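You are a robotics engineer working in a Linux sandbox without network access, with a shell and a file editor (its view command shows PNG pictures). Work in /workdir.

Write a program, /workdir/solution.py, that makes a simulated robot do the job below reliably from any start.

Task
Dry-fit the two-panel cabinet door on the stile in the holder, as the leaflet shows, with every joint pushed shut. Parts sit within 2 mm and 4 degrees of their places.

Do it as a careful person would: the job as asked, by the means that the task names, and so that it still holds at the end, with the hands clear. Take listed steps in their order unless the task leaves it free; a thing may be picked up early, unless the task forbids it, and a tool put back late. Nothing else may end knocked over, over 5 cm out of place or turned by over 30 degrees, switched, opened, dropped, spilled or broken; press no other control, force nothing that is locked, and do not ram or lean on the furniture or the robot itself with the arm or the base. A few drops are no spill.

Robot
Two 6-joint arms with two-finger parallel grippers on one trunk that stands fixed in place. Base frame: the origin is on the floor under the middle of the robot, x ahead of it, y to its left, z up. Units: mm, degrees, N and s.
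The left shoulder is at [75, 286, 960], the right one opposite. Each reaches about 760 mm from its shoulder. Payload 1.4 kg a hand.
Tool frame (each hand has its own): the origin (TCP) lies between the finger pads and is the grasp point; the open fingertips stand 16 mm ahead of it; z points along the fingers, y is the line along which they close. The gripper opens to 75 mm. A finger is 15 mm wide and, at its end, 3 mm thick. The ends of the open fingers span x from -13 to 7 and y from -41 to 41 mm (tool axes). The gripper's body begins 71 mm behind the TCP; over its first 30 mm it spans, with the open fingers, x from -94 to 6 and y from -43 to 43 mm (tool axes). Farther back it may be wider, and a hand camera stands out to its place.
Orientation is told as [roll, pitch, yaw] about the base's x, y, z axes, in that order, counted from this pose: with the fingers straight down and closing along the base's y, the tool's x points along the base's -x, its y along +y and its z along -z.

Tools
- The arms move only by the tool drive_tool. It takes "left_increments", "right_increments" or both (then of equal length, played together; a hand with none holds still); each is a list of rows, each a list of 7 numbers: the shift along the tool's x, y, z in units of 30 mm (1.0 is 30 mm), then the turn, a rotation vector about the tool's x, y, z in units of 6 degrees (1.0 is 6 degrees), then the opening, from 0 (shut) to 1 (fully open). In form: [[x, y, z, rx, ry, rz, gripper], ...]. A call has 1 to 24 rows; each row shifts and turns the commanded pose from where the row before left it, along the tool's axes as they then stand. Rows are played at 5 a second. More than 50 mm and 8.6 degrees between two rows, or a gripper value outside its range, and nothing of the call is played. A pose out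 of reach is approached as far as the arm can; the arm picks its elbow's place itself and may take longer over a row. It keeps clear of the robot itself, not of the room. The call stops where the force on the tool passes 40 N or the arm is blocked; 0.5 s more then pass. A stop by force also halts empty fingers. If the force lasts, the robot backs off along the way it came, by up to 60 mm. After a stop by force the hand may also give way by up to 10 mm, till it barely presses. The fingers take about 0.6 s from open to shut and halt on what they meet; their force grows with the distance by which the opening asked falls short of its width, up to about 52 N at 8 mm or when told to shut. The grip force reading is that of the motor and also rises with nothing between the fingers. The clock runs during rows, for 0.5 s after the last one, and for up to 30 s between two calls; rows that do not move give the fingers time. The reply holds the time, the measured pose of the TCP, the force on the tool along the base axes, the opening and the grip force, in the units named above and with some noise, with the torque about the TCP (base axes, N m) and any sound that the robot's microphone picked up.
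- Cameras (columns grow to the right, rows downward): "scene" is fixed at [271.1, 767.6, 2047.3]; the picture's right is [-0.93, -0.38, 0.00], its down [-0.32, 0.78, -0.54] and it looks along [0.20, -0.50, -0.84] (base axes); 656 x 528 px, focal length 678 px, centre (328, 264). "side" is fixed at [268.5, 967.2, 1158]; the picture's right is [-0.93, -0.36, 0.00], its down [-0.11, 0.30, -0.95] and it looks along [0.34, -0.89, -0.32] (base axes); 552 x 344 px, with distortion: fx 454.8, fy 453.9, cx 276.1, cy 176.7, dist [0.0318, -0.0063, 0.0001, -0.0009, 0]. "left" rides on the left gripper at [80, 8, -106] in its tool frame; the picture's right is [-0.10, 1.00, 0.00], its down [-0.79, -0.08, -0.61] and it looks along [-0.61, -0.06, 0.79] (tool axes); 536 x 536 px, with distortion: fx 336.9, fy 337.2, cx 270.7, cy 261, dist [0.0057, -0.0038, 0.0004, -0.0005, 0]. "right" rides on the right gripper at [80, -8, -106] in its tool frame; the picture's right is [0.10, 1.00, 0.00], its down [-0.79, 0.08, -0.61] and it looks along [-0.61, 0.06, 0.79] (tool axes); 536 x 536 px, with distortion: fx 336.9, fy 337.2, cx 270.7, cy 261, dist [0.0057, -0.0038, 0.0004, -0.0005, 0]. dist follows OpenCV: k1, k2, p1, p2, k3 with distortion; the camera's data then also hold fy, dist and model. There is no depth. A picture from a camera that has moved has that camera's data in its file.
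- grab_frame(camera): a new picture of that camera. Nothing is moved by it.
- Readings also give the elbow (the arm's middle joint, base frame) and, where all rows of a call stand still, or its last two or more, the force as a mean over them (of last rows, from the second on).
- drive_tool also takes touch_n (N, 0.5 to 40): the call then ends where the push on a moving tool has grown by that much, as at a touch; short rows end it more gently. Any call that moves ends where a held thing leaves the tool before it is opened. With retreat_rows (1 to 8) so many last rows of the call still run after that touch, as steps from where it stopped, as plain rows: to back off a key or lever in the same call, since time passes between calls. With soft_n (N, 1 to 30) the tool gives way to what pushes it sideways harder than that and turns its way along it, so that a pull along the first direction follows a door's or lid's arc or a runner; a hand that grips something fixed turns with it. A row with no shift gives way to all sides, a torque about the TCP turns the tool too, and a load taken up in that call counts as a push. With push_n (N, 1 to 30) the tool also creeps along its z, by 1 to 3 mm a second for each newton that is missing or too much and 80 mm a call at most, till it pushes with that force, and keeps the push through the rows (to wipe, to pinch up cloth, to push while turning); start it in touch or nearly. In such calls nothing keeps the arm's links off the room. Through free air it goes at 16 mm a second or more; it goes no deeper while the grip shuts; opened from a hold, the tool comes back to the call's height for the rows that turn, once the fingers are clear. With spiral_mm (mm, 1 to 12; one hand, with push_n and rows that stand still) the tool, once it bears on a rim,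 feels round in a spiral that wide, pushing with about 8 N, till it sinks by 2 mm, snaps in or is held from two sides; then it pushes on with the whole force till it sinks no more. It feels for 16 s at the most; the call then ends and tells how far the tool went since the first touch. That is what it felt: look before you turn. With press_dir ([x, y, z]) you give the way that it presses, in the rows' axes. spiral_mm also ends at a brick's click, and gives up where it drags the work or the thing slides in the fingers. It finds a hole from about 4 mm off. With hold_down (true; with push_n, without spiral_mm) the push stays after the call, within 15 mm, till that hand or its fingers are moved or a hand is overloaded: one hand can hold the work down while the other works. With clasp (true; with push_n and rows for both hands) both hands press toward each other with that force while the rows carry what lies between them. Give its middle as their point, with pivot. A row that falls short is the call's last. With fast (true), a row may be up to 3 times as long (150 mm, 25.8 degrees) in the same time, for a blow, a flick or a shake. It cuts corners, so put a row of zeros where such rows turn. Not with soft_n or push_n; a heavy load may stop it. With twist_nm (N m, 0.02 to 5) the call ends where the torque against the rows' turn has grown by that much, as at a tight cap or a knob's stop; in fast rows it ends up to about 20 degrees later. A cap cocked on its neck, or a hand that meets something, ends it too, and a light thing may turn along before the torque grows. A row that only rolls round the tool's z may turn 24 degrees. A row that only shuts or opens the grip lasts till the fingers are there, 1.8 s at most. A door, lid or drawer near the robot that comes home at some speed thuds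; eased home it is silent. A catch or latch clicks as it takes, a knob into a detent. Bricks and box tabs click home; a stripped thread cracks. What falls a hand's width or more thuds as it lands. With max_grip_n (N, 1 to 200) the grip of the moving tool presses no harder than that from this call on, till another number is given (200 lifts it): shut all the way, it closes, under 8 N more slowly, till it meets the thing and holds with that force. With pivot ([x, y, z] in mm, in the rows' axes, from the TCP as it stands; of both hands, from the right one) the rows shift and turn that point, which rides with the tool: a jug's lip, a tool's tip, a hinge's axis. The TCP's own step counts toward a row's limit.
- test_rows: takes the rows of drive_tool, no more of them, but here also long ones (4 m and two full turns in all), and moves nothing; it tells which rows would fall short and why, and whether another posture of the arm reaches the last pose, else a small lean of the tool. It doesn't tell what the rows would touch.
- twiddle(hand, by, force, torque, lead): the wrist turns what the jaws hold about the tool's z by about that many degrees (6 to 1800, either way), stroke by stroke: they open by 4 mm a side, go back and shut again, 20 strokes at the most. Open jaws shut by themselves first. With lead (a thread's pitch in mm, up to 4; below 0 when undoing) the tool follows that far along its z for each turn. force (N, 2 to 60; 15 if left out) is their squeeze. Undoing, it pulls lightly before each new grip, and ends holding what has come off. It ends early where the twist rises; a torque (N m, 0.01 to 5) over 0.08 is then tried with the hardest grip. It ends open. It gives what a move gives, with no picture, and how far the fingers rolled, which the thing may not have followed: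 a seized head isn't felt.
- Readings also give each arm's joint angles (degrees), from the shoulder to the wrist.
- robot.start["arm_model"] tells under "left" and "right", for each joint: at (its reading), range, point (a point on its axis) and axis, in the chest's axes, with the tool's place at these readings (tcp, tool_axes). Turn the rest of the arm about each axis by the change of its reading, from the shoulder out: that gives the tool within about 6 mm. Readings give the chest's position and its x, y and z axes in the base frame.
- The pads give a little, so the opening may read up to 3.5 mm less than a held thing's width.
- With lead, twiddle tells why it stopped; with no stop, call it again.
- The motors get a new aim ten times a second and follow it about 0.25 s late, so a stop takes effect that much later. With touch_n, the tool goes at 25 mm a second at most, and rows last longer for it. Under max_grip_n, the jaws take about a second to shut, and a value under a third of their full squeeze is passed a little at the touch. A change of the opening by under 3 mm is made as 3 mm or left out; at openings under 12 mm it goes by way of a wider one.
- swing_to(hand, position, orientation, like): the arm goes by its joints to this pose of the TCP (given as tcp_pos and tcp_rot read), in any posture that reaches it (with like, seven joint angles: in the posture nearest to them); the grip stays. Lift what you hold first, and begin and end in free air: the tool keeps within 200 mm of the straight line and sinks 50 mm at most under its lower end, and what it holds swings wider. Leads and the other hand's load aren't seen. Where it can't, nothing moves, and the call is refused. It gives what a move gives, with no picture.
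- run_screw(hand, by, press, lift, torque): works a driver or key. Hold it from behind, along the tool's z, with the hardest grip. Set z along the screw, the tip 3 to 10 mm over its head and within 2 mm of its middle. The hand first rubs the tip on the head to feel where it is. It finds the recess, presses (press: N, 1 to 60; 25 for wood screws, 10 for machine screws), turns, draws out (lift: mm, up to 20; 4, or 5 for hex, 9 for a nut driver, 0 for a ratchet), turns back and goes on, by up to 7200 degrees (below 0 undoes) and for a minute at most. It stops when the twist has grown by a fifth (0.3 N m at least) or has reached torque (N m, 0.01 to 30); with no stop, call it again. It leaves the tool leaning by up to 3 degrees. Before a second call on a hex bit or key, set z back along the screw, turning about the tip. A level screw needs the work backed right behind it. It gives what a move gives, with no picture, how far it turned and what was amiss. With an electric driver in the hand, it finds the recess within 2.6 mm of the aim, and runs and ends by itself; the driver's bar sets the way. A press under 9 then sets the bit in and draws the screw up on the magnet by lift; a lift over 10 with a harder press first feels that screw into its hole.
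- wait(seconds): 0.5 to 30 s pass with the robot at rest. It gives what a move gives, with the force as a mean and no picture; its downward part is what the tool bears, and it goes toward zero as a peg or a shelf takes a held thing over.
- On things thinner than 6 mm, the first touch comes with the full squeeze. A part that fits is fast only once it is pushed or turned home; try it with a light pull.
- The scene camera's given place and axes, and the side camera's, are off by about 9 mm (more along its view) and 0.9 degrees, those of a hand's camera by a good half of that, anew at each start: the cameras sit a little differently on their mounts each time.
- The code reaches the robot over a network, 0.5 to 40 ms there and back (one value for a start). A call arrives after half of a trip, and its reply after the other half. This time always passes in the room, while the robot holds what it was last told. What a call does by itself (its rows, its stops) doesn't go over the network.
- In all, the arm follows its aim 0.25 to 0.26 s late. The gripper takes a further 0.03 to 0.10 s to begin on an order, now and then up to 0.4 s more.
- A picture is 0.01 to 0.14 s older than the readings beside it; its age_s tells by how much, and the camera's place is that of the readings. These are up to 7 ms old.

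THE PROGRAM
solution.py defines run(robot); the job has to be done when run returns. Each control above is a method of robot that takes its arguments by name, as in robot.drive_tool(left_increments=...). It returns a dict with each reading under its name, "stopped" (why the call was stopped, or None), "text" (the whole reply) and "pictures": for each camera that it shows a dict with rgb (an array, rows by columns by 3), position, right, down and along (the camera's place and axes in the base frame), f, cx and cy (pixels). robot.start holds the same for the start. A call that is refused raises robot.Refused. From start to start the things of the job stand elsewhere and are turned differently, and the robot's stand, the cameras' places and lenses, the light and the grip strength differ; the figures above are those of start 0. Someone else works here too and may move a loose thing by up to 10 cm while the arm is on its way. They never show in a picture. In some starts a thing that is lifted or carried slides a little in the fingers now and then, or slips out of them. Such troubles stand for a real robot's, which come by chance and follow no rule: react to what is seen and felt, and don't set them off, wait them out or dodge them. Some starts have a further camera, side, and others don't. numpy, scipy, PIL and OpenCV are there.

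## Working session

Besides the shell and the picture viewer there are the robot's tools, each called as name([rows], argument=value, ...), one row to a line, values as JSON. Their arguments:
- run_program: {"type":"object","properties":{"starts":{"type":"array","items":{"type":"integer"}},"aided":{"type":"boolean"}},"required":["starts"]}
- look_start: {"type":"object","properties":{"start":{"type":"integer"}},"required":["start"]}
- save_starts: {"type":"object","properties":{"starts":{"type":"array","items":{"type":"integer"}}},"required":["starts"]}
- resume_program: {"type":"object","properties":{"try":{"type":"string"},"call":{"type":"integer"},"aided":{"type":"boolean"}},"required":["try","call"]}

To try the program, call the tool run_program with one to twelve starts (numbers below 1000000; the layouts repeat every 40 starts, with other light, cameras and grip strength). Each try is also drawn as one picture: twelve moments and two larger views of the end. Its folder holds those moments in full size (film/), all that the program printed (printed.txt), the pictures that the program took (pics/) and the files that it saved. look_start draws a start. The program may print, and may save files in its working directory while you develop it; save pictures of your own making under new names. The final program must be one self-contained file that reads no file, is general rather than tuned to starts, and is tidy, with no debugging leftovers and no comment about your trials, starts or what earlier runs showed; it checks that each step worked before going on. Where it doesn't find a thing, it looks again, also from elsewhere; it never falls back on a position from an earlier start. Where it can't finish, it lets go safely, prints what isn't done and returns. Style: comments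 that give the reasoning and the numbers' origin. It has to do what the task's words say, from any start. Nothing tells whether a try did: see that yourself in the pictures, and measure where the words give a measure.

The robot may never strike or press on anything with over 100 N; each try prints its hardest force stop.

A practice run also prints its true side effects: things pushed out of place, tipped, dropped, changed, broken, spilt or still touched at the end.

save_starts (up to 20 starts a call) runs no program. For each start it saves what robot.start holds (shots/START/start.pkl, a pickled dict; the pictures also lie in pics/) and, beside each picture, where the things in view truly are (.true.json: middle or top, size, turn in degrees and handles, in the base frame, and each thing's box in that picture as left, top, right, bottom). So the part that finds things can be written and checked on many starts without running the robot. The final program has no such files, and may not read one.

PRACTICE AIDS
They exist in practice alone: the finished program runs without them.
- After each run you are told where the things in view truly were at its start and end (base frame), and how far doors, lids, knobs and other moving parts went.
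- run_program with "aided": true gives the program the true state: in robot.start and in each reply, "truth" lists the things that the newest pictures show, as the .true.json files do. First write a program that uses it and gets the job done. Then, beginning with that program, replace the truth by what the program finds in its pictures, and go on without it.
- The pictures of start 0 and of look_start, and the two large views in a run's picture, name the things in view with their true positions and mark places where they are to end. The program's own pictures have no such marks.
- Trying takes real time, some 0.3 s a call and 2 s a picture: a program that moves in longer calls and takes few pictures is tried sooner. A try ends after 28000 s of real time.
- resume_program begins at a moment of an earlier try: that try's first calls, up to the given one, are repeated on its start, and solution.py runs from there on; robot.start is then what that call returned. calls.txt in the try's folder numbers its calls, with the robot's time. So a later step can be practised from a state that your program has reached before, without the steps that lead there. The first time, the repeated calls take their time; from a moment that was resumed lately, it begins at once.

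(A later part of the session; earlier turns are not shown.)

```bash
cd /workdir; ls; wc -l src/*.py; cat solution.py; cat hook.py; ls dev | head -80
```

```text
dev
ev
mo
pics
runs
shots
solution.py
src
start0
trc
    99 src/a_geometry.py
   181 src/b_shapes.py
   248 src/c_vision.py
   151 src/d_hand.py
   285 src/e_arm.py
   203 src/f_parts.py
   381 src/g_cell.py
   203 src/h_plan.py
   302 src/i_skills.py
   370 src/j_fitting.py
   399 src/k_finding.py
   139 src/l_job.py
  2961 total
import os; os.environ['OMP_NUM_THREADS']='1'
import sys; sys.path.insert(0,'/workdir/dev')
from hook import go
def run(robot): go(robot)
__pycache__
all.py
ba.py
cal_006_start10.pkl
cal_006_start36.pkl
common.py
core.py
d.py
ed.py
ex1.py
ex2.py
ex3.py
exlib.py
holders.pkl
hook.py
kin.py
leaf.png
m.png
m2.png
mos0.png
mos1.png
mos_side.png
o1.txt
o2.txt
sim.py
stub.py
t1.py
t10.py
t11.py
t12.py
t13.py
t14.py
t15.py
t16.py
t17.py
t18.py
t19.py
t2.py
t20.py
t21.py
t22.py
t23.py
t24.py
t25.py
t26.py
t27.py
t3.py
t4.py
t5.py
t6.py
t7.py
t8.py
t9.py
tab.py
vis0.py
vk.pycat: hook.py: No such file or directory
```

```bash
cd /workdir; cat src/a_*.py src/b_*.py src/c_*.py
```

```text
import contextlib
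import copy
import functools
import itertools
import warnings

import cv2
import numpy as np
from scipy.optimize import least_squares
from scipy.sparse.csgraph import dijkstra
from scipy.spatial import ConvexHull
from scipy.spatial.transform import Rotation

# ---------------------------------------------------------------------------
# Poses: 4 x 4 matrices, millimetres and degrees
# ---------------------------------------------------------------------------

DEG = np.pi / 180
EYE = np.eye(3)
X, Y, Z = EYE
inv = np.linalg.inv
DOWN = np.diag([-1.0, 1.0, -1.0])       # the tool's axes at roll = pitch = yaw = 0


def turn(axis, angle):
    """Rotation by an angle, or by an array of angles, about base axis 0, 1 or 2."""
    angle = np.asarray(angle, float) * DEG
    i, j = (axis + 1) % 3, (axis + 2) % 3
    R = np.zeros(angle.shape + (3, 3))
    R[..., axis, axis] = 1
    R[..., i, i] = R[..., j, j] = np.cos(angle)
    R[..., j, i] = np.sin(angle)
    R[..., i, j] = -np.sin(angle)
    return R


def rx(angle):
    return turn(0, angle)


def ry(angle):
    return turn(1, angle)


def rz(angle):
    return turn(2, angle)


def pose(R=EYE, p=(0, 0, 0)):
    R, p = np.asarray(R, float), np.asarray(p, float)
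    T = np.zeros(np.broadcast_shapes(R.shape[:-2], p.shape[:-1]) + (4, 4))
    T[..., :3, :3], T[..., :3, 3], T[..., 3, 3] = R, p, 1
    return T


def shift(x=0.0, y=0.0, z=0.0):
    return pose(EYE, np.stack(np.broadcast_arrays(x, y, z), -1))


def apply(T, points):
    """Points (n x 3, or a single one) carried by a pose or by a stack of poses."""
    points = np.asarray(points, float)
    if points.ndim == 1:
        return T[..., :3, :3] @ points + T[..., :3, 3]
    return points @ np.swapaxes(T[..., :3, :3], -1, -2) + T[..., None, :3, 3]


def exp6(v):
    """The pose for a shift v[:3] and a rotation vector v[3:]."""
    v = np.asarray(v, float)
    R = Rotation.from_rotvec(v[..., 3:].reshape(-1, 3), degrees=True).as_matrix()
    return pose(R.reshape(v.shape[:-1] + (3, 3)), v[..., :3])


def log6(T):
    turned = Rotation.from_matrix(T[..., :3, :3].reshape(-1, 3, 3)).as_rotvec(degrees=True)
    return np.concatenate([T[..., :3, 3], turned.reshape(T.shape[:-2] + (3,))], -1)


def about(point, R):
    """The motion that turns the room by R about a point."""
    return pose(R, point - R @ point)


def norm(v):
    return np.linalg.norm(v, axis=-1)


def unit(v):
    return v / np.maximum(norm(v), 1e-9)[..., None]


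def angle_between(a, b):
    return np.arccos(np.clip((unit(a) * unit(b)).sum(-1), -1, 1)) / DEG


def grid(*axes):
    """Every combination of the given values, one array for each axis."""
    return [a.ravel().astype(float) for a in np.meshgrid(*axes, indexing="ij")]


# ---------------------------------------------------------------------------
# Shapes: convex pieces (what hides and what collides) and edges (what is seen)
# ---------------------------------------------------------------------------

TABLE = 740.0                           # height of the bench top
PLATE = 12.0                            # thickness of the holder's plate
MORTISES = (-157.5, 0.0, 157.5)         # along a stile, from its middle
BAYS = (-81.5, 81.5)                    # middles of the two panels along a stile


def corners(lo, hi):
    return np.array(list(itertools.product(*zip(lo, hi))), float)


def bounds(points):
    lo, hi = points.min(0), points.max(0)
    return (hi + lo) / 2, (hi - lo) / 2


class Shape:
    """Edges are kept as sample points, each with its tangent and the normals of its two faces."""

    def __init__(self, spacing=4.0, colour="wood"):
        self.spacing, self.colour = spacing, colour
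        self.hulls, self.planes, self.rows = [], [], []

    def solid(self, points):
        hull = ConvexHull(points)
        self.hulls.append(np.asarray(points, float)[hull.vertices])
        self.planes.append(np.unique(hull.equations.round(4), axis=0))
        return self

    def edge(self, a, b, n1, n2, into=(0, 0, 0)):
        """`into` points from the rim of a mortise or groove into that darker hollow."""
        a, b = np.array(a, float), np.array(b, float)
        count = max(round(norm(b - a) / self.spacing), 1)
        for t in (np.arange(count) + 0.5) / count:
            self.rows.append([a + t * (b - a), (b - a) / count, n1, n2, into])

    def box(self, lo, hi):
        ends = np.array([lo, hi], float)
        for k, u, v in itertools.product(range(3), (0, 1), (0, 1)):
            i, j = (k + 1) % 3, (k + 2) % 3
            a = ends[0].copy()
            a[i], a[j] = ends[u, i], ends[v, j]
            b = a.copy()
            b[k] = ends[1, k]
            self.edge(a, b, EYE[i] * (2 * u - 1), EYE[j] * (2 * v - 1))
        return self.solid(corners(lo, hi))

    def hollow(self, x0, x1, half_width, z):
        """The rim of a mortise or groove in the face at height z."""
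        normal = Z * np.sign(z)
        for side in (-1, 1):
            y = side * half_width
            self.edge((x0, y, z), (x1, y, z), normal, normal, -side * Y)
        for x, into in ((x0, X), (x1, -X)):
            self.edge((x, -half_width, z), (x, half_width, z), normal, normal, into)

    def done(self):
        rows = np.array(self.rows, float).reshape(-1, 5, 3)
        self.point, self.step, self.n1, self.n2, self.into = np.swapaxes(rows, 0, 1)
        self.vertices = np.vstack(self.hulls)
        self.middle, self.half = bounds(self.vertices)
        self.boxes = [bounds(hull) for hull in self.hulls]
        return self


def stile_shape():
    """x along the stile, y through its thickness, the mortises in the +z face."""
    shape = Shape().box((-180, -10, -22.5), (180, 10, 22.5))
    for x in MORTISES:
        shape.hollow(x - 10.4, x + 10.4, 4.25, 22.5)
    for x in BAYS:
        shape.hollow(x - 61.5, x + 61.5, 3.45, 22.5)
    return shape.done()


def rail_shape(width, grooves):
    """x across the rail, y through its thickness, z along it; a single groove is on +x."""
    shape, half = Shape(3.0), width / 2
    shape.solid(corners((-half, -10, -65), (half, 10, 65)))
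    for sx, sy in itertools.product((-1, 1), (-1, 1)):
        shape.edge((sx * half, sy * 10, -65), (sx * half, sy * 10, 65), sx * X, sy * Y)
        lip, floor = (3.45 * sy, sx * (half - 8.6)) if sx in grooves else (0, None)
        if lip:
            shape.edge((sx * half, lip, -65), (sx * half, lip, 65), sx * X, sx * X, -sy * Y)
        for sz in (-1, 1):
            z, end = 65 * sz, sz * Z
            shape.edge((0, sy * 10, z), (sx * half, sy * 10, z), sy * Y, end)
            shape.edge((sx * half, lip, z), (sx * half, sy * 10, z), sx * X, end)
            if lip:
                shape.edge((floor, lip, z), (sx * half, lip, z), end, end)
                shape.edge((floor, 0, z), (floor, lip, z), end, end)
    for z in (-65, 65):
        shape.hollow(-10.4, 10.4, 4.25, z)
    return shape.done()


def holder_shape():
    """The origin is where the middle of the seated stile is; the plate's top is 22.5 below."""
    shape, floor = Shape(5.0), -22.5
    shape.box((-197.5, -45, floor - PLATE), (197.5, 45, floor))
    for s in (-1, 1):
        x0, x1 = sorted((80.4 * s, 140 * s))
        shape.box((x0, 10.4, floor), (x1, 33.7, floor + 30))
        shape.box((x0, -33.7, floor), (x1, -10.4, floor + 30))
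        x0, x1 = sorted((181.2 * s, 195.4 * s))
        shape.box((x0, -30, floor), (x1, 30, floor + 15.8))
    return shape.done()


def lofted_shape(rings, spacing, colour):
    """A convex solid from a stack of polygons, each with the same number of corners."""
    ends = [np.tile(unit(a.mean(0) - b.mean(0)), (len(a), 1)) for a, b in (rings[:2], rings[:1:-1])]
    faces = [unit(np.cross(np.roll(a, -1, 0) - a, b - a)) for a, b in zip(rings, rings[1:])]
    faces = [ends[0], *faces, ends[1]]
    shape = Shape(spacing, colour).solid(np.vstack(rings))
    for k, ring in enumerate(rings):
        for i in range(len(ring)):
            shape.edge(ring[i], ring[(i + 1) % len(ring)], faces[k][i], faces[k + 1][i])
            if k + 1 < len(rings):
                shape.edge(ring[i], rings[k + 1][i], faces[k + 1][i - 1], faces[k + 1][i])
    return shape.done()


def tenon_shape():
    """20 x 8 x 39 mm, of eight-sided section, tapering by 1.3 mm toward both ends."""
    def ring(w, t, bevel, z):
        half = [(w, t - bevel), (w - bevel, t), (bevel - w, t), (-w, t - bevel)]
        return np.array([(s * x, s * y, z) for s in (1, -1) for x, y in half])

    return lofted_shape([ring(8.7, 2.8, 1.6, -19.5), ring(10, 4, 2.3, -16.8), ring(10, 4, 2.3, 16.8),
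                         ring(8.7, 2.8, 1.6, 19.5)], 2.0, "beech")


def panel_shape():
    """121 x 6 x 144 mm; over the last 4 mm all round, both faces slope to a 3 mm edge."""
    ring = np.array([(1, 0, -1), (-1, 0, -1), (-1, 0, 1), (1, 0, 1)])
    return lofted_shape([ring * (60.5 - inset, 0, 72 - inset) + y * Y
                         for y, inset in ((-3, 4), (-1.5, 0), (1.5, 0), (3, 4))], 4.0, "orange")


def leaflet_shape():
    """An A3 card that leans back by 30 degrees on a prop; the origin is on the bench."""
    shape = Shape(10.0, "white")
    rim = np.array([(-210, -96, 0), (210, -96, 0), (210, 52, 259), (-210, 52, 259)])
    face = unit(np.cross(rim[1] - rim[0], rim[2] - rim[1]))
    for a, b in zip(rim, np.roll(rim, -1, 0)):
        out = 0.01 * unit(np.cross(b - a, face))
        shape.edge(a, b, out + face, out - face)
    shape.solid(np.vstack([rim, rim - face])).done()
    shape.middle, shape.half = bounds(corners((-210, -96, 0), (210, 97, 265)))
    shape.boxes = [bounds(corners((-210, 0.57 * z - 96, 0), (210, 97 - z / 7, z + 22)))
                   for z in range(0, 250, 22)]
    return shape


def block_shape(size, colour=None):
    half = np.array(size) / 2
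    return Shape(colour=colour).box(-half, half).done()


STILE = stile_shape()
NARROW_RAIL = rail_shape(45, (1,))
WIDE_RAIL = rail_shape(56, (-1, 1))
HOLDER = holder_shape()
PANEL = panel_shape()
BLOCK = block_shape((116, 140, 18), "brown")
STAND = block_shape((150, 100, 26), "brown")
LEAFLET = leaflet_shape()
TENON = tenon_shape()


class Body:
    def __init__(self, name, shape, T, carrier=None):
        self.name, self.shape, self.T = name, shape, T
        self.examined = False           # whether a hand's camera has seen it where it is now
        self.carrier = carrier          # the block or stand that it stands in


# ---------------------------------------------------------------------------
# Vision: the edges of known shapes are laid onto the edges in the pictures
# ---------------------------------------------------------------------------

class View:
    """One picture, with the best present estimate T of its camera's pose."""

    def __init__(self, picture):
        self.rgb = picture["rgb"]
        self.f = np.array([picture["f"], picture.get("fy", picture["f"])])
        self.centre = np.array([picture["cx"], picture["cy"]]) - 0.5
        self.dist = np.array(picture.get("dist", np.zeros(5)), float)
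        u, _, v = np.linalg.svd(np.array([picture[k] for k in ("right", "down", "along")]).T)
        self.T = pose(u @ v, picture["position"])
        self.screens = []               # parts of the robot that may stand in the way
        # Brightness and two colour differences: shaded wood is no brighter than the bench,
        # but warmer.
        r, g, b = cv2.split(cv2.GaussianBlur(self.rgb.astype(np.float32), (0, 0), 0.7))
        self.channels = cv2.merge([(r + g + b) / 3, r - b, (r + b) / 2 - g])
        self.slopes = [cv2.Sobel(self.channels, -1, *d, scale=1 / 8) for d in ((1, 0), (0, 1))]
        # In the shade all contrasts shrink with the brightness.
        self.gain = 180 / (30 + np.minimum(cv2.blur(self.channels[..., 0], (7, 7)), 170))

    def project(self, points):
        Q = (points - self.T[:3, 3]) @ self.T[:3, :3]
        depth = np.maximum(Q[..., 2], 1.0)
        x, y = Q[..., 0] / depth, Q[..., 1] / depth
        r = np.minimum(x * x + y * y, 2)
        k1, k2, p1, p2, _ = self.dist
        k = 1 + k1 * r + k2 * r * r
        return np.stack([x * k + 2 * p1 * x * y + p2 * (r + 2 * x * x),
                         y * k + 2 * p2 * x * y + p1 * (r + 2 * y * y)], -1) * self.f + self.centre

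    def shows(self, points, border=3):
        uv = self.project(points)
        size = np.array(self.rgb.shape[1::-1])
        ahead = (points - self.T[:3, 3]) @ self.T[:3, 2] > 25
        return ahead & ((uv > border) & (uv < size - 1 - border)).all(-1)


def first_hit(eye, points, bodies, grow=-0.15):
    """Where each ray from the eye first meets a body; 1 is the place of the ray's point."""
    first = np.full(len(points), np.inf)
    for body in bodies:
        back = inv(body.T)
        origin = apply(back, eye)
        rays = apply(back, points) - origin
        for planes in body.shape.planes:
            height = planes[:, :3] @ origin + planes[:, 3] - grow
            rate = rays @ planes[:, :3].T
            t = -height / np.where(np.abs(rate) < 1e-9, 1e-9, rate)
            enter = np.where(rate <= -1e-9, t, -np.inf).max(1)
            leave = np.where(rate > -1e-9, t, np.inf).min(1)
            first = np.where((enter < leave) & (enter > 0), np.minimum(first, enter), first)
    return first


class Edges:
    """The edge samples of one body that one view should show."""

    def __init__(self, view, body, scene):
        self.view, self.body = view, body
        shape, T, eye = body.shape, body.T, view.T[:3, 3]
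        sight = unit(apply(inv(T), eye) - shape.point)
        facing1, facing2 = (sight * shape.n1).sum(1), (sight * shape.n2).sum(1)
        rim = shape.into.any(1)
        P = apply(T, shape.point)
        keep = (np.maximum(facing1, facing2) > np.where(rim, 0.2, 0.02)) & view.shows(P)
        # An edge within the outline goes if it is blunt, or if a face beside it is seen edge on.
        blunt = ((shape.n1 * shape.n2).sum(1) > 0.39) & (norm(shape.n1 - shape.n2) > 0.1)
        least = np.minimum(facing1, facing2)
        keep &= (least <= 0) | ((least > 0.04) & ~blunt)
        index = np.flatnonzero(keep)
        solids = scene if body in scene else scene + [body]
        index = index[(first_hit(eye, P[index], solids) > 1)
                      & (first_hit(eye, P[index], view.screens, 0.8) > 1)]
        self.P, R = P[index], T[:3, :3]
        self.uv = view.project(self.P)
        along = view.project(self.P + shape.step[index] @ R.T) - self.uv
        self.normal = unit(along[:, ::-1] * [1, -1])
        self.rate = np.stack([((view.project(self.P + 0.1 * e) - self.uv) * self.normal).sum(1) * 10
                              for e in EYE], 1)
        # The normal is made to point off the wood: out of the outline, or into a hollow.
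        outward = np.where(rim[index, None], shape.into[index], (shape.n1 + shape.n2)[index]) @ R.T
        flip = np.where((self.rate * outward).sum(1) < 0, -1, 1)[:, None]
        self.normal, self.rate = self.normal * flip, self.rate * flip
        self.outline = outline = least[index] <= 0
        beside = self.P + unit(self.rate) * (2.5 / np.maximum(norm(self.rate), 0.1))[:, None]
        to_bench = (TABLE - eye[2]) / np.minimum(beside[:, 2] - eye[2], -1e-6)
        on_bench = (to_bench < 4) & np.isinf(first_hit(eye, beside, solids))
        self.darker_outside = rim[index] | (outline & on_bench & (shape.colour != "brown"))
        self.weight = np.minimum(norm(along) / 4, 1) * np.where(rim[index] | outline, 1.0, 0.6)

    def profiles(self, offsets):
        """Edge strength across each sample at the given offsets in pixels, and the gain there."""
        if not len(self.P):
            return np.zeros((2, 0, len(offsets)))
        where = (self.uv[:, None] + offsets[:, None] * self.normal[:, None]).astype(np.float32)
        gx, gy = [cv2.remap(g, where, None, cv2.INTER_LINEAR) for g in self.view.slopes]
        nx, ny = self.normal.T.astype(np.float32)[:, :, None, None]
        across = gx * nx + gy * ny
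        strength = norm(across)
        wrong = norm(gy * nx - gx * ny) > 0.5 * strength
        wrong |= self.darker_outside[:, None] & (across[..., 0] + across[..., 1] > 0)
        faint = 1.8 if self.body.shape.colour == "brown" else 1       # dark wood on a dark bench
        return np.array([np.where(wrong, 0.1 * strength, strength),
                         faint * cv2.remap(self.view.gain, where, None, cv2.INTER_NEAREST)])


class Freedom:
    """Views and bodies that may be off together: by spread @ x in a frame, with x ~ N(0, 1)."""

    def __init__(self, members, frame, spread, vital=True):
        spread = np.array(spread, float)
        self.members, self.frame = members, frame.copy()
        self.vital = vital              # a look is of no use unless it bears these members out
        self.spread = np.diag(spread)[:, spread > 0] if spread.ndim == 1 else spread
        self.x = np.zeros(self.spread.shape[1])

    def motion(self):
        return self.frame @ exp6(self.spread @ self.x) @ inv(self.frame)

    def jacobian(self, edges):
        sign = (edges.body in self.members) - (edges.view in self.members)
        R, origin = self.frame[:3, :3], self.frame[:3, 3]
        turning = np.cross(edges.P - origin, edges.rate) * DEG
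        return sign * np.hstack([edges.rate @ R, turning @ R]) @ self.spread


def on_bench(body, mm, degrees):
    return Freedom([body], pose(EYE, body.T[:3, 3]), [mm, mm, 0, 0, 0, degrees])


def in_space(member, mm, degrees):
    return Freedom([member], member.T, [mm] * 3 + [degrees] * 3)


class Fit:
    """Moves the members of the freedoms to where the edges of `bodies` match the views best."""

    STEP = 0.5                          # pixels between two samples of a profile
    CLUSTER = 0.2                       # neighbouring samples err together, so each counts less

    def __init__(self, views, bodies, scene, freedoms, reach=12):
        self.views, self.bodies, self.scene, self.freedoms = views, bodies, scene, freedoms
        self.origin = {m: m.T for f in freedoms for m in f.members}
        self.x = np.zeros(sum(len(f.x) for f in freedoms))
        self.rng = np.random.default_rng(0)
        while reach > 5:
            self.improve(reach, starts=40)
            reach = reach / 2.5
        self.improve(4)
        self.improve(2.5)

    def place(self, x):
        self.x, at = x, 0
        for member, T in self.origin.items():
            member.T = T
        for freedom in self.freedoms:
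            freedom.x = x[at:at + len(freedom.x)]
            at += len(freedom.x)
            motion = freedom.motion()
            for member in freedom.members:
                member.T = motion @ member.T

    def improve(self, reach, starts=1):
        """One linearised round: find the peaks across all edges, then the x that meets most."""
        self.edges = [Edges(v, b, self.scene) for v in self.views for b in self.bodies]
        offsets = np.arange(-int(reach) - 1, int(reach) + 1.01, self.STEP)
        profile, gain = np.concatenate([e.profiles(offsets) for e in self.edges], 1)
        weight = np.concatenate([e.weight for e in self.edges])
        size = len(self.x)
        self.matched, self.information, self.score = np.zeros(len(weight)), np.eye(size), 0.0
        if not len(weight):
            return
        J = np.vstack([np.hstack([f.jacobian(e) for f in self.freedoms] + [e.P[:, :0]])
                       for e in self.edges])
        peak_at, peak_trust = self.nearest_peaks(profile, gain, offsets)
        rows = np.arange(len(weight))

        def lookup(dx):
            moved = dx @ J.T
            column = np.clip((moved - offsets[0]) / self.STEP + 0.5, 0, len(offsets) - 1).astype(int)
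            return peak_at[rows, column] - moved, peak_trust[rows, column] * weight

        def merit(dx, width):
            miss, trust = lookup(dx)
            prior = ((self.x + dx) ** 2).sum(1) / 2
            return (trust / (1 + (miss / width) ** 2)).sum(1) - prior / 0.6

        dx, widths = np.zeros((1, size)), (1.2, 0.8, 0.6, 0.5)
        if starts > 1 and size:
            # Starting guesses follow the prior, cut down to what the profiles can tell.
            spread = np.eye(size) + J.T @ (J * weight[:, None]) / weight.sum() * 12 / reach ** 2
            dx = self.rng.normal(size=(1200, size)) @ np.linalg.cholesky(np.linalg.inv(spread)).T
            dx[0] = 0
            rank = merit(dx, 1 + reach / 12)
            rank[0] = np.inf
            dx = dx[np.argsort(-rank)[:starts]]
            widths = np.geomspace(1 + reach / 8, 0.7, 7)
        for width in widths:
            miss, trust = lookup(dx)
            w = trust / (1 + (miss / (1.5 * width)) ** 2) ** 2 * self.CLUSTER / width ** 2
            H = np.swapaxes(J * w[:, :, None], 1, 2) @ J + np.eye(size)
            dx = dx + np.linalg.solve(H, ((w * miss) @ J - self.x - dx)[..., None])[..., 0]
        merits = merit(dx, 0.9)
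        best = int(np.argmax(merits))
        miss, trust = lookup(dx[best:best + 1])
        self.matched = (trust / (1 + (miss / 1.2) ** 4))[0]
        self.information, self.score = H[best], merits[best]
        self.place(self.x + dx[best])

    def nearest_peaks(self, profile, gain, offsets):
        """For each offset the most attractive peak near it, and how far to trust that peak."""
        left, mid, right = profile[:, :-2], profile[:, 1:-1], profile[:, 2:]
        height = np.where((mid >= left) & (mid > right) & (mid > 2), mid * gain[:, 1:-1], 0)
        place = offsets[1:-1] + self.STEP / 2 * (left - right) / np.minimum(left - 2 * mid + right,
                                                                            -1e-6)
        # Wood grain gives slopes of up to about 5 levels a pixel, true edges mostly over 12.
        trust = np.minimum(height / 12, 1) ** 1.5 * np.sqrt(
            height / np.maximum(cv2.dilate(height, np.ones((1, 13))), 1e-6))
        order = np.argsort(-height, axis=1)[:, :min(2 + len(offsets) // 10, 10)]
        place, trust = (np.take_along_axis(a, order, 1)[:, None] for a in (place, trust))
        pick = (trust / (1.5 + np.abs(place - offsets[:, None]))).argmax(2)
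        return (np.take_along_axis(place[:, 0], pick, 1), np.take_along_axis(trust[:, 0], pick, 1))

    def support(self, bodies=None, view=None):
        """The share of the expected edge length that was found, and that length in samples."""
        found = expected = at = 0
        for e in self.edges:
            if (bodies is None or e.body in bodies) and view in (None, e.view):
                found += self.matched[at:at + len(e.weight)].sum()
                expected += e.weight.sum()
            at += len(e.weight)
        return found / max(expected, 1e-6), expected

    def evidence(self, bodies):
        """Edge found less edge missed, for telling rival poses of the bodies apart."""
        share, length = self.support(bodies)
        return (share - 0.4) * length

    def covariance(self, freedom):
        """Of the freedom's shift and turn, in its own frame."""
        at = sum(len(f.x) for f in self.freedoms[:self.freedoms.index(freedom)])
        part = slice(at, at + len(freedom.x))
        return freedom.spread @ np.linalg.inv(self.information)[part, part] @ freedom.spread.T
```

```bash
cd /workdir; cat src/d_*.py src/e_*.py
```

```text
# ---------------------------------------------------------------------------
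# The robot's own shape and kinematics; side is +1 for the left arm, -1 for the right
# ---------------------------------------------------------------------------

# Joint ranges and link lengths are those of robot.start["arm_model"], without its idle joint;
# the elbow is not taken past straight, nor the wrist to where its axes line up.
LOW = np.array([-148, -88, 16, -88, 10, -118.0])
HIGH = np.array([173, 118, 175, 88, 170, 118.0])
LOWEST, HIGHEST = LOW - (0, 0, 0, 0, 7, 0), HIGH + (0, 0, 0, 0, 7, 0)        # for their aims
UPPER_ARM, FOREARM, ELBOW_CRANK, WRIST = 264.0, 245.0, 60.0, 74.2
TOOL = np.array([44.0, 0, 166])         # from where the last two axes cross to the TCP
OPEN = 75.0
PINCH = np.array([0, 0, 9.0])           # middle of the fingertips' bearing, in the tool's frame
FINGERTIP = np.array([5.0, 1.63, 16])   # the tip's corner nearest the camera, off the pad's face


def links(side, q):
    """The frames after each joint, and lastly the tool's, for angles q (... x 6)."""
    q = np.moveaxis(np.asarray(q, float), -1, 0)
    frames = [pose(rz(-side * q[0]), (60, 300 * side, 960))]
    for R, step in ((ry(q[1]), (20, 0, 0)), (ry(q[2]), (0, 0, UPPER_ARM)),
                    (ry(q[3]), (-ELBOW_CRANK, 0, FOREARM)),
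                    (rx(side * (90 - q[4])), (0, 0, WRIST)),
                    (rz(-side * q[5]), (0, 0, 0)), (EYE, TOOL)):
        frames.append(frames[-1] @ pose(R, step))
    return frames


def forward(side, q):
    return links(side, q)[-1]


def inverse(side, T):
    """The one set of angles for each pose, and how many mm the arm could stretch farther."""
    R = T[..., :3, :3]
    w = T[..., :3, 3] - R @ TOOL - (60, 300 * side, 960)
    heading = np.arctan2(w[..., 1], w[..., 0])
    M = rz(-heading / DEG) @ R
    pitch = (np.arctan2(M[..., 0, 2], M[..., 2, 2]) + 1) % (2 * np.pi) - 1
    out = norm(w[..., :2]) - 20 - WRIST * np.sin(pitch)
    up = w[..., 2] - WRIST * np.cos(pitch)
    fore, span = np.hypot(FOREARM, ELBOW_CRANK), np.hypot(out, up)
    # The elbow keeps a bend of 9 degrees: a straight arm can no longer be steered along itself.
    bend = np.arccos(np.clip((span ** 2 - UPPER_ARM ** 2 - fore ** 2) / (2 * UPPER_ARM * fore),
                             -1, np.cos(9 * DEG)))
    q2 = np.arctan2(out, up) - np.arctan2(fore * np.sin(bend), UPPER_ARM + fore * np.cos(bend))
    q3 = bend + np.arctan2(ELBOW_CRANK, FOREARM)
    q5 = np.pi / 2 + side * np.arcsin(np.clip(M[..., 1, 2], -1, 1))
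    q6 = -side * np.arctan2(M[..., 1, 0], M[..., 1, 1])
    q = np.stack([-side * heading, q2, q3, pitch - q2 - q3, q5, q6], -1)
    return q / DEG, UPPER_ARM + fore - 2 - span


def torques(side, q, points, force):
    """What each joint bears (N m) when the arm exerts a force at a point, or at each of several."""
    frames = links(side, q)
    ways = (-side * Z, Y, Y, Y, -side * X, -side * Z)
    axes = np.array([f[:3, :3] @ way for f, way in zip(frames, ways)])
    levers = points[..., None, :] - np.array([f[:3, 3] for f in frames[:6]])
    return (np.cross(axes, levers) * force[..., None, :]).sum(-1) / 1000


def camera_mount(side):
    """The hand camera's nominal pose in the tool's frame."""
    u, _, v = np.linalg.svd([[-0.10 * side, -0.79, -0.61], [1, -0.08 * side, -0.06 * side],
                             [0, -0.61, 0.79]])
    return pose(u @ v, (80, 8 * side, -106))


# A finger in slices: z, then from and to along x, then its two faces off the pad's plane.
FINGER = np.array([[16, -6, 5, 0, 3.2], [0, -12, 5.5, 0, 5.5], [-22, -30, 6, 0.5, 13],
                   [-42, -56, 6, 2, 21], [-60, -90, 6, 3, 23]])


@functools.lru_cache(maxsize=None)
def hand_shape(opening):
    """The gripper as it hides things from a camera: two fingers, their rack and the motors."""
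    shape = Shape()
    for sign in (-1, 1):
        slices = [corners((x0, sign * (opening / 2 + y0), z), (x1, sign * (opening / 2 + y1), z))
                  for z, x0, x1, y0, y1 in FINGER]
        for a, b in zip(slices, slices[1:]):
            shape.solid(np.vstack([a, b]))
    shape.solid(corners((-92, -44, -86), (5, 44, -62)))
    return shape.solid(corners((-78, -34, -270), (-10, 34, -86))).done()


def hand_balls():
    """The gripper as it collides: rows of x, y, z, radius and the way it moves as the jaws open.

    All but the fingers are a few mm too big, as they need more leeway than the fingertips.
    """
    balls = []
    for z in (14.4, 11, 7, 3, -2, -8, -15, -23, -32, -42, -52):
        x0, x1, y0, y1 = (np.interp(-z, -FINGER[:, 0], column) for column in FINGER.T[1:])
        r = (y1 - y0) / 2
        for x in np.linspace(x0 + r, x1 - r, 4 if z > -40 else 6):
            balls += [(x, sign * (y0 + r), z, r, sign) for sign in (-1, 1)]
    balls += [(x, y, -75, 17, 0) for x, y in zip(*grid(np.linspace(-80, -8, 5), (-32, -11, 11, 32)))]
    balls += [(-44, 0, z, 36, 0) for z in (-105, -135, -166)] + [(-82, 0, -95, 20, 0)]
    balls += [(x, 0, -125 + x / 10, 9, 0) for x in range(0, 80, 12)]        # the camera's rod
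    return np.array(balls + [(86, 0, -114, 24, 0)])                          # the camera


HAND_BALLS = hand_balls()
FINGER_BALLS = HAND_BALLS[:, 4] != 0
# The rest of the arm: the number of the link, then x, y, z and radius in its frame.
LINK_BALLS = np.array([(1, 0, 0, z, 48) for z in (90, 150, 210, 264)]
                      + [(2, -60, 0, z, 46) for z in (30, 85, 140, 195, 245)]
                      + [(3, -25, 0, 35, 45), (3, -62, 0, 74, 38)])
ARM_RADII = np.concatenate([HAND_BALLS[:, 3], LINK_BALLS[:, 4]])


def hand_centres(T, opening):
    spread = np.asarray(opening)[..., None, None] / 2 * np.outer(HAND_BALLS[:, 4], Y)
    return apply(T, HAND_BALLS[:, :3] + spread)


def box_gaps(centres, radii, T, half):
    """How far balls stay off a box."""
    over = np.abs((centres - T[:3, 3]) @ T[:3, :3]) - half
    return norm(np.maximum(over, 0)) + np.minimum(over.max(-1), 0) - radii


def ball_gap(a, a_radii, b, b_radii):
    """The least gap between two sets of balls, or between stacks of such sets."""
    squares = ((a * a).sum(-1)[..., :, None] + (b * b).sum(-1)[..., None, :]
               - 2 * a @ np.swapaxes(b, -1, -2))
    return (np.sqrt(np.maximum(squares, 0)) - a_radii[:, None] - b_radii).min((-1, -2))


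def body_gap(centres, radii, bodies, bench=True):
    """The least gap between each set of balls in a stack and the bodies, up to 60 mm."""
    gap = np.minimum((centres[..., 2] - TABLE - radii).min(-1) if bench else 60, 60)
    gap = gap + np.zeros(centres.shape[:-2])
    flat, radii = centres.reshape(-1, *centres.shape[-2:]), np.asarray(radii, float)
    for body in bodies if len(flat) else ():
        near = box_gaps(flat, radii, body.T @ shift(*body.shape.middle), body.shape.half)
        sets, balls = np.nonzero(near < gap.reshape(-1, 1))
        for middle, half in body.shape.boxes:
            found = box_gaps(flat[sets, balls], radii[balls], body.T @ shift(*middle), half)
            least = gap.flatten()
            np.minimum.at(least, sets, found)
            gap = least.reshape(gap.shape)
    return gap


def overlaps(points, bodies):
    return body_gap(points, np.zeros(len(points)), bodies, bench=False) < 0


# ---------------------------------------------------------------------------
# One arm: where it truly is, and how to make its soft joints go where they should
# ---------------------------------------------------------------------------

# The joints act like springs to their aims (N m a degree) and trail them by their friction
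# (degrees); both follow from the torques and lags that the readings show.
STIFFNESS = np.array([80, 80, 80, 10, 10, 10]) * DEG
FRICTION = np.array([0.15, 0.42, 0.12, 0.1, 0.15, 0.15])
# Weights that the motors do not allow for may hang at these points: the link, then x, y and z.
BURDENS = np.array([(1, 0, 0, 200), (2, -60, 0, 200), (3, 0, 0, 74), (6, 0, 0, 0), (6, -90, 0, -100),
                    (6, 50, 40, -100), (6, 50, -40, -100)])
# How far the readings may be off: six joint zeros, the shoulder's pose, the tool's pose.
DOUBT = np.array([1.5, 1.5, 1.5, 4, 2, 2, 25, 22, 10, 1, 1, 1.2, 1.5, 1.5, 1.5, 0.6, 0.6, 0.6])
WOBBLE = np.array([1.0, 1.0, 1.0, 0.25, 0.25, 0.25])     # what that model leaves unexplained
LONGEST_LEAD = 215.0                    # with its aim 240 mm ahead, the arm counts as blocked


class Setback(Exception):
    """A step went wrong in a way that a fresh look and another attempt may mend."""


class NoWay(Setback):
    """A move could not be planned; nothing has moved."""


class Arm:
    def __init__(self, robot, name):
        self.robot, self.name, self.side = robot, name, 1 if name == "left" else -1
        self.mount, self.mounted = camera_mount(self.side), False      # whether that was measured
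        self.error, self.doubt, self.sightings = np.zeros(18), np.diag(DOUBT), []
        self.local = np.eye(4)          # what the newest picture adds to the model
        # Why the joints lag: the burdens (N), each joint's friction and the rest (degrees).
        self.causes = np.concatenate([np.zeros(7), FRICTION, np.zeros(6)])
        self.cause_doubt = np.diag(np.concatenate([np.full(7, 1.5), FRICTION / 2, np.full(6, 0.15)]) ** 2)
        self.opening, self.squeeze = OPEN, 200
        self.held = self.grasp = None   # the part in the jaws, and the tool's pose in its frame
        self.gripped = 0.0              # the part's width between the jaws
        self.failures = 0               # setbacks with the present grasp
        self.adrift = True              # whether the robot may aim elsewhere than `aim`
        self.other = self.parked = None     # the other arm, and the posture in which this one waits
        self.read(robot.start)
        self.aim = self.q

    def read(self, reply):
        def get(key):
            return np.array(reply[f"{self.name}_{key}"], float)

        roll, pitch, yaw = get("tcp_rot")
        joints = np.delete(get("joint angles"), 2)
        # The pose is told more finely than the angles, but is ambiguous near a stretched arm.
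        fine, _ = inverse(self.side, pose(rz(yaw) @ ry(pitch) @ rx(roll) @ DOWN, get("tcp_pos")))
        self.q = fine if np.abs(fine - joints).max() < 0.5 else joints
        self.width, self.force = float(get("grip_width")), get("wrist_force")
        self.carry()

    def slipped(self):
        return self.held and self.width < self.gripped - 4.5

    def carry(self):
        if self.held:
            self.held.T = self.tool() @ inv(self.grasp)

    # -- where the arm is

    def model(self, q, error):
        return (exp6(error[..., 6:12]) @ forward(self.side, q + error[..., :6])
                @ exp6(error[..., 12:]))

    def tool(self, q=None):
        return self.local @ self.model(self.q if q is None else q, self.error)

    def solve(self, T):
        """The readings at which the tool is truly at T, and the leeway (mm) left to the limits."""
        T = inv(self.local @ exp6(self.error[6:12])) @ T @ inv(exp6(self.error[12:]))
        q, stretch = inverse(self.side, T)
        q = q - self.error[:6]
        return q, np.minimum(stretch, 2 * np.minimum(q - LOW, HIGH - q).min(-1))

    def balls(self, q=None, opening=None):
        q = self.q if q is None else q
        base = self.local @ exp6(self.error[6:12])
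        frames = links(self.side, q + self.error[:6])
        rest = np.stack([apply(base @ frames[int(n)], p) for n, *p, _ in LINK_BALLS], -2)
        hand = hand_centres(self.tool(q), self.width if opening is None else opening)
        return np.concatenate([hand, rest], -2)

    def laden(self, q, opening):
        """The balls of the arm and of what it holds, and their radii."""
        if not self.held:
            return self.balls(q, opening), ARM_RADII
        kind = self.held.kind
        return (np.vstack([self.balls(q, opening), apply(self.tool(q) @ inv(self.grasp), kind.balls)]),
                np.concatenate([ARM_RADII, kind.radii]))

    def screen(self):
        return Body("hand", hand_shape(round(self.width)), self.tool())

    def camera_doubt(self):
        """The spread of the camera's pose, in its own frame."""
        camera = self.model(self.q, self.error) @ self.mount
        moved = self.model(self.q, self.error + 0.01 * self.doubt.T) @ self.mount
        spread = log6(inv(camera) @ moved).T / 0.01
        return np.linalg.cholesky(spread @ spread.T + np.diag(WOBBLE ** 2))

    def learn(self, camera, covariance):
        """Refits the model to all sightings of the camera's true pose, this one included."""
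        weight = np.linalg.inv(np.linalg.cholesky(covariance + np.diag(WOBBLE ** 2)))
        self.sightings = self.sightings[:8] + self.sightings[8:][-50:] + [(self.q, camera, weight)]
        q, seen, weights = map(np.array, zip(*self.sightings))

        def misses(error):
            off = log6(inv(self.model(q, error[..., None, :]) @ self.mount) @ seen)
            return (weights @ off[..., None])[..., 0]

        for _ in range(3):
            miss = misses(self.error)
            J = ((misses(self.error + np.diag(0.01 * DOUBT)) - miss) / 0.01).reshape(18, -1).T
            trust = np.repeat(1 / (1 + (miss ** 2).sum(1) / 30), 6)[:, None]
            H = J.T @ (trust * J) + np.eye(18)
            step = np.linalg.solve(H, (trust * J).T @ miss.ravel() + self.error / DOUBT)
            self.error = self.error - DOUBT * step
        self.doubt = DOUBT[:, None] * np.linalg.cholesky(np.linalg.inv(H))

    def fix(self, camera):
        self.local = camera @ inv(self.model(self.q, self.error) @ self.mount)

    # -- moving

    def play(self, aims, **options):
        """Sends the joints' aims as rows. After a stop the robot aims at where it stands."""
        aims = np.vstack([self.aim, aims])
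        poses = forward(self.side, aims)
        steps = log6(inv(poses[:-1]) @ poses[1:])
        pieces = np.maximum(norm(steps[:, :3]) / 48, norm(steps[:, 3:]) / 8.2).astype(int) + 1
        aims = np.vstack([np.linspace(a, b, n + 1)[1:] for a, b, n in zip(aims, aims[1:], pieces)])
        poses = forward(self.side, np.vstack([self.aim, aims[:24]]))
        steps = log6(inv(poses[:-1]) @ poses[1:]) / (30, 30, 30, 6, 6, 6)
        rows = np.column_stack([steps, np.full(len(steps), self.opening / OPEN)])
        try:
            reply = self.robot.drive_tool(**{f"{self.name}_increments": rows.tolist()}, **options)
        except self.robot.Refused as refusal:
            raise Setback(f"the {self.name} arm refused to move: {refusal}") from None
        self.aim = aims[:24][-1]
        self.read(reply)
        self.other.read(reply)
        if reply["stopped"]:
            self.aim, self.adrift = self.q, False
            raise Setback(f"the {self.name} arm was stopped: {reply['stopped']}")
        self.adrift |= "out of reach" in reply["text"]
        if len(aims) > 24:
            self.play(aims[24:], **options)

    def anchor(self):
        """Rows only tell steps, so the robot is told in full the pose that it aims at."""
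        T = forward(self.side, self.q)
        with warnings.catch_warnings():
            warnings.simplefilter("ignore")
            angles = Rotation.from_matrix(T[:3, :3] @ DOWN).as_euler("xyz", degrees=True)
        with contextlib.suppress(self.robot.Refused):
            reply = self.robot.swing_to(hand=self.name, position=T[:3, 3].tolist(),
                                        orientation=angles.tolist())
            self.aim, self.adrift = self.q, False
            self.read(reply)

    def glide(self, aims, speed=30.0, rest=1):
        """Through the given aims at up to `speed` mm a row, starting and ending gently."""
        aims = np.vstack([self.aim, np.clip(aims, LOWEST, HIGHEST)])
        fine = np.vstack([np.linspace(a, b, 8, endpoint=False) for a, b in zip(aims, aims[1:])]
                         + [aims[-1]])
        poses = forward(self.side, fine)
        steps = log6(inv(poses[:-1]) @ poses[1:])
        length = np.maximum(norm(steps[:, :3]), 5 * norm(steps[:, 3:])) / speed
        way = np.concatenate([[0], np.cumsum(length + 1e-9)])
        count = int(np.ceil(way[-1] + min(2.0, way[-1])))
        pace = np.minimum(np.minimum(np.arange(count), np.arange(count)[::-1]) + 1, 3)
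        marks = np.cumsum(pace) / pace.sum() * way[-1]
        rows = np.column_stack([np.interp(marks, way, column) for column in fine.T])
        self.play(np.vstack([rows] + [rows[-1]] * rest))

    def lead(self, q, force, point=PINCH):
        """How far the aims must be ahead of the joints to exert a force at a point of the tool."""
        q = q + self.error[:6]
        return torques(self.side, q, apply(forward(self.side, q), point), force) / STIFFNESS

    def lags(self, q, travel):
        """What each cause adds to the joints' lag, when they have just travelled to q."""
        frames = np.array(links(self.side, q))[BURDENS[:, 0]]
        points = apply(frames, BURDENS[:, None, 1:])[:, 0]
        sags = torques(self.side, q, points, Z) * (np.arange(6) <= BURDENS[:, :1]) / STIFFNESS
        return np.hstack([sags.T, np.diag(np.tanh(travel / 0.15)), np.eye(6)])

    def aim_for(self, q, travel=np.zeros(6)):
        """The aims at which the joints come to rest at q, in free air."""
        load = self.lead(q, Z * self.held.kind.weight, inv(self.grasp)[:3, 3]) if self.held else 0
        return q + self.lags(q, travel) @ self.causes + load

    def learn_lag(self, q, travel):
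        """A Kalman step on what the joints have fallen short of q; wild misses count little."""
        H, miss = self.lags(q, travel), q - self.q
        P = self.cause_doubt + np.diag([0] * 13 + [0.03 ** 2] * 6)
        # The robot's own solution for the joints is a millimetre or so off, more than that when
        # it is put in degrees of a stretched arm.
        slack = inverse(self.side, pose(EYE, 1.5 * EYE) @ forward(self.side, q))[0] - q
        S = H @ P @ H.T + np.diag((0.7 * FRICTION) ** 2) + slack.T @ slack
        gain = P @ H.T @ np.linalg.inv(S) / (1 + miss @ np.linalg.solve(S, miss) / 40)
        self.causes, self.cause_doubt = self.causes + gain @ miss, P - gain @ H @ P

    def give(self, q):
        """How many mm the aim has to go down for each newton of a push, in a stack of postures."""
        ahead = self.tool(q[..., None, :] + np.eye(6))[..., 2, 3] - self.tool(q)[..., None, 2, 3]
        return (ahead ** 2 / DEG / 1000 / STIFFNESS).sum(-1)

    def through(self, path, speed=30.0, free=False, force=0 * Z, point=PINCH):
        """Takes the joints through a path of readings, bearing with a force on what they meet.

        If the path ends in `free` air, it teaches how the joints lag.
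        """
        travels = np.diff([self.q, *path], axis=0)
        self.glide([self.aim_for(q, travel) + self.lead(q, force, point)
                    for q, travel in zip(path, travels)], speed)
        if free and self.adrift:
            self.anchor()
            self.glide([self.aim_for(path[-1])])
        elif free:
            log_lag(self, path[-1], travels[-1])
            self.learn_lag(path[-1], travels[-1])

    def straight(self, T):
        """The readings along a straight line from here to T."""
        start = self.tool()
        way = log6(inv(start) @ T)
        count = int(max(norm(way[:3]) / 12, norm(way[3:]) / 4)) + 1
        path, leeway = self.solve(start @ exp6(np.linspace(0, way, count + 1)[1:]))
        if leeway.min() < -3:
            raise NoWay(f"the {self.name} arm does not reach")
        return list(path)

    def move(self, T, speed=12.0, **options):
        self.through(self.straight(T), speed, **options)

    def settle(self, T, within=1.2, tries=4, points=(PINCH,)):
        """Moves to T and nudges until some points of the tool are there: the joints stick and slip."""
        self.move(T, free=True)
        goal, _ = self.solve(T)
        for attempt in range(tries):
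            miss = norm((apply(self.tool(), points) - apply(T, points)) * (1, 1, 0.5)).max()
            if miss < within:
                break
            if miss > 6: say('FAR', attempt, self.name, log6(inv(T) @ self.tool()), goal - self.q, self.force)
            if miss > 8 and attempt > 1:
                raise Setback(f"something holds the {self.name} arm back")
            nudge = exp6(0.8 * log6(inv(self.tool()) @ T))
            before = self.q
            self.glide([inverse(self.side, forward(self.side, self.aim) @ nudge)[0]])
            log_lag(self, goal, self.q - before, 'nudge')

    def shove(self, travel, force, point=PINCH, aside=0 * Z, sway=1.0):
        """Pushes down through a point of the tool, on something that may give by `travel`.

        The push swings round the vertical, as the joints' friction would else cant the part;
        `sway` scales that swing across the door.
        """
        q, _ = self.solve(shift(z=-np.linspace(0, travel, 24)) @ self.tool())
        give = self.give(q[-1])
        force = min(force, LONGEST_LEAD / give)
        ramp = int(force * give / 40) + 1
        down = np.interp(range(24), (-1, ramp, 22 - ramp, 22), (0, force, force, 2))
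        swing = np.interp(range(24), (ramp - 1, 20 - ramp, 22 - ramp), (0, 1, 0))[:, None]
        circle = rz(65 * np.arange(24))[..., 0] * (sway, 1, 0)
        forces = swing * (min(force / 3, 2 + force / 12) * circle + aside) - np.outer(down, Z)
        with contextlib.suppress(Setback):
            self.play(np.clip(q + self.aim_for(q[-1]) - q[-1] + self.lead(q[-1], forces, point),
                              LOWEST, HIGHEST))
        self.relax(-Z, point)

    def relax(self, force=0 * Z, point=PINCH):
        self.glide([self.aim_for(self.q) + self.lead(self.q, force, point)])

    def jaws(self, opening, squeeze=200):
        self.opening, options = float(np.clip(opening, 0, OPEN)), {}
        if squeeze != self.squeeze:
            self.squeeze = options["max_grip_n"] = squeeze
        self.play([self.aim] * 3, **options)
```

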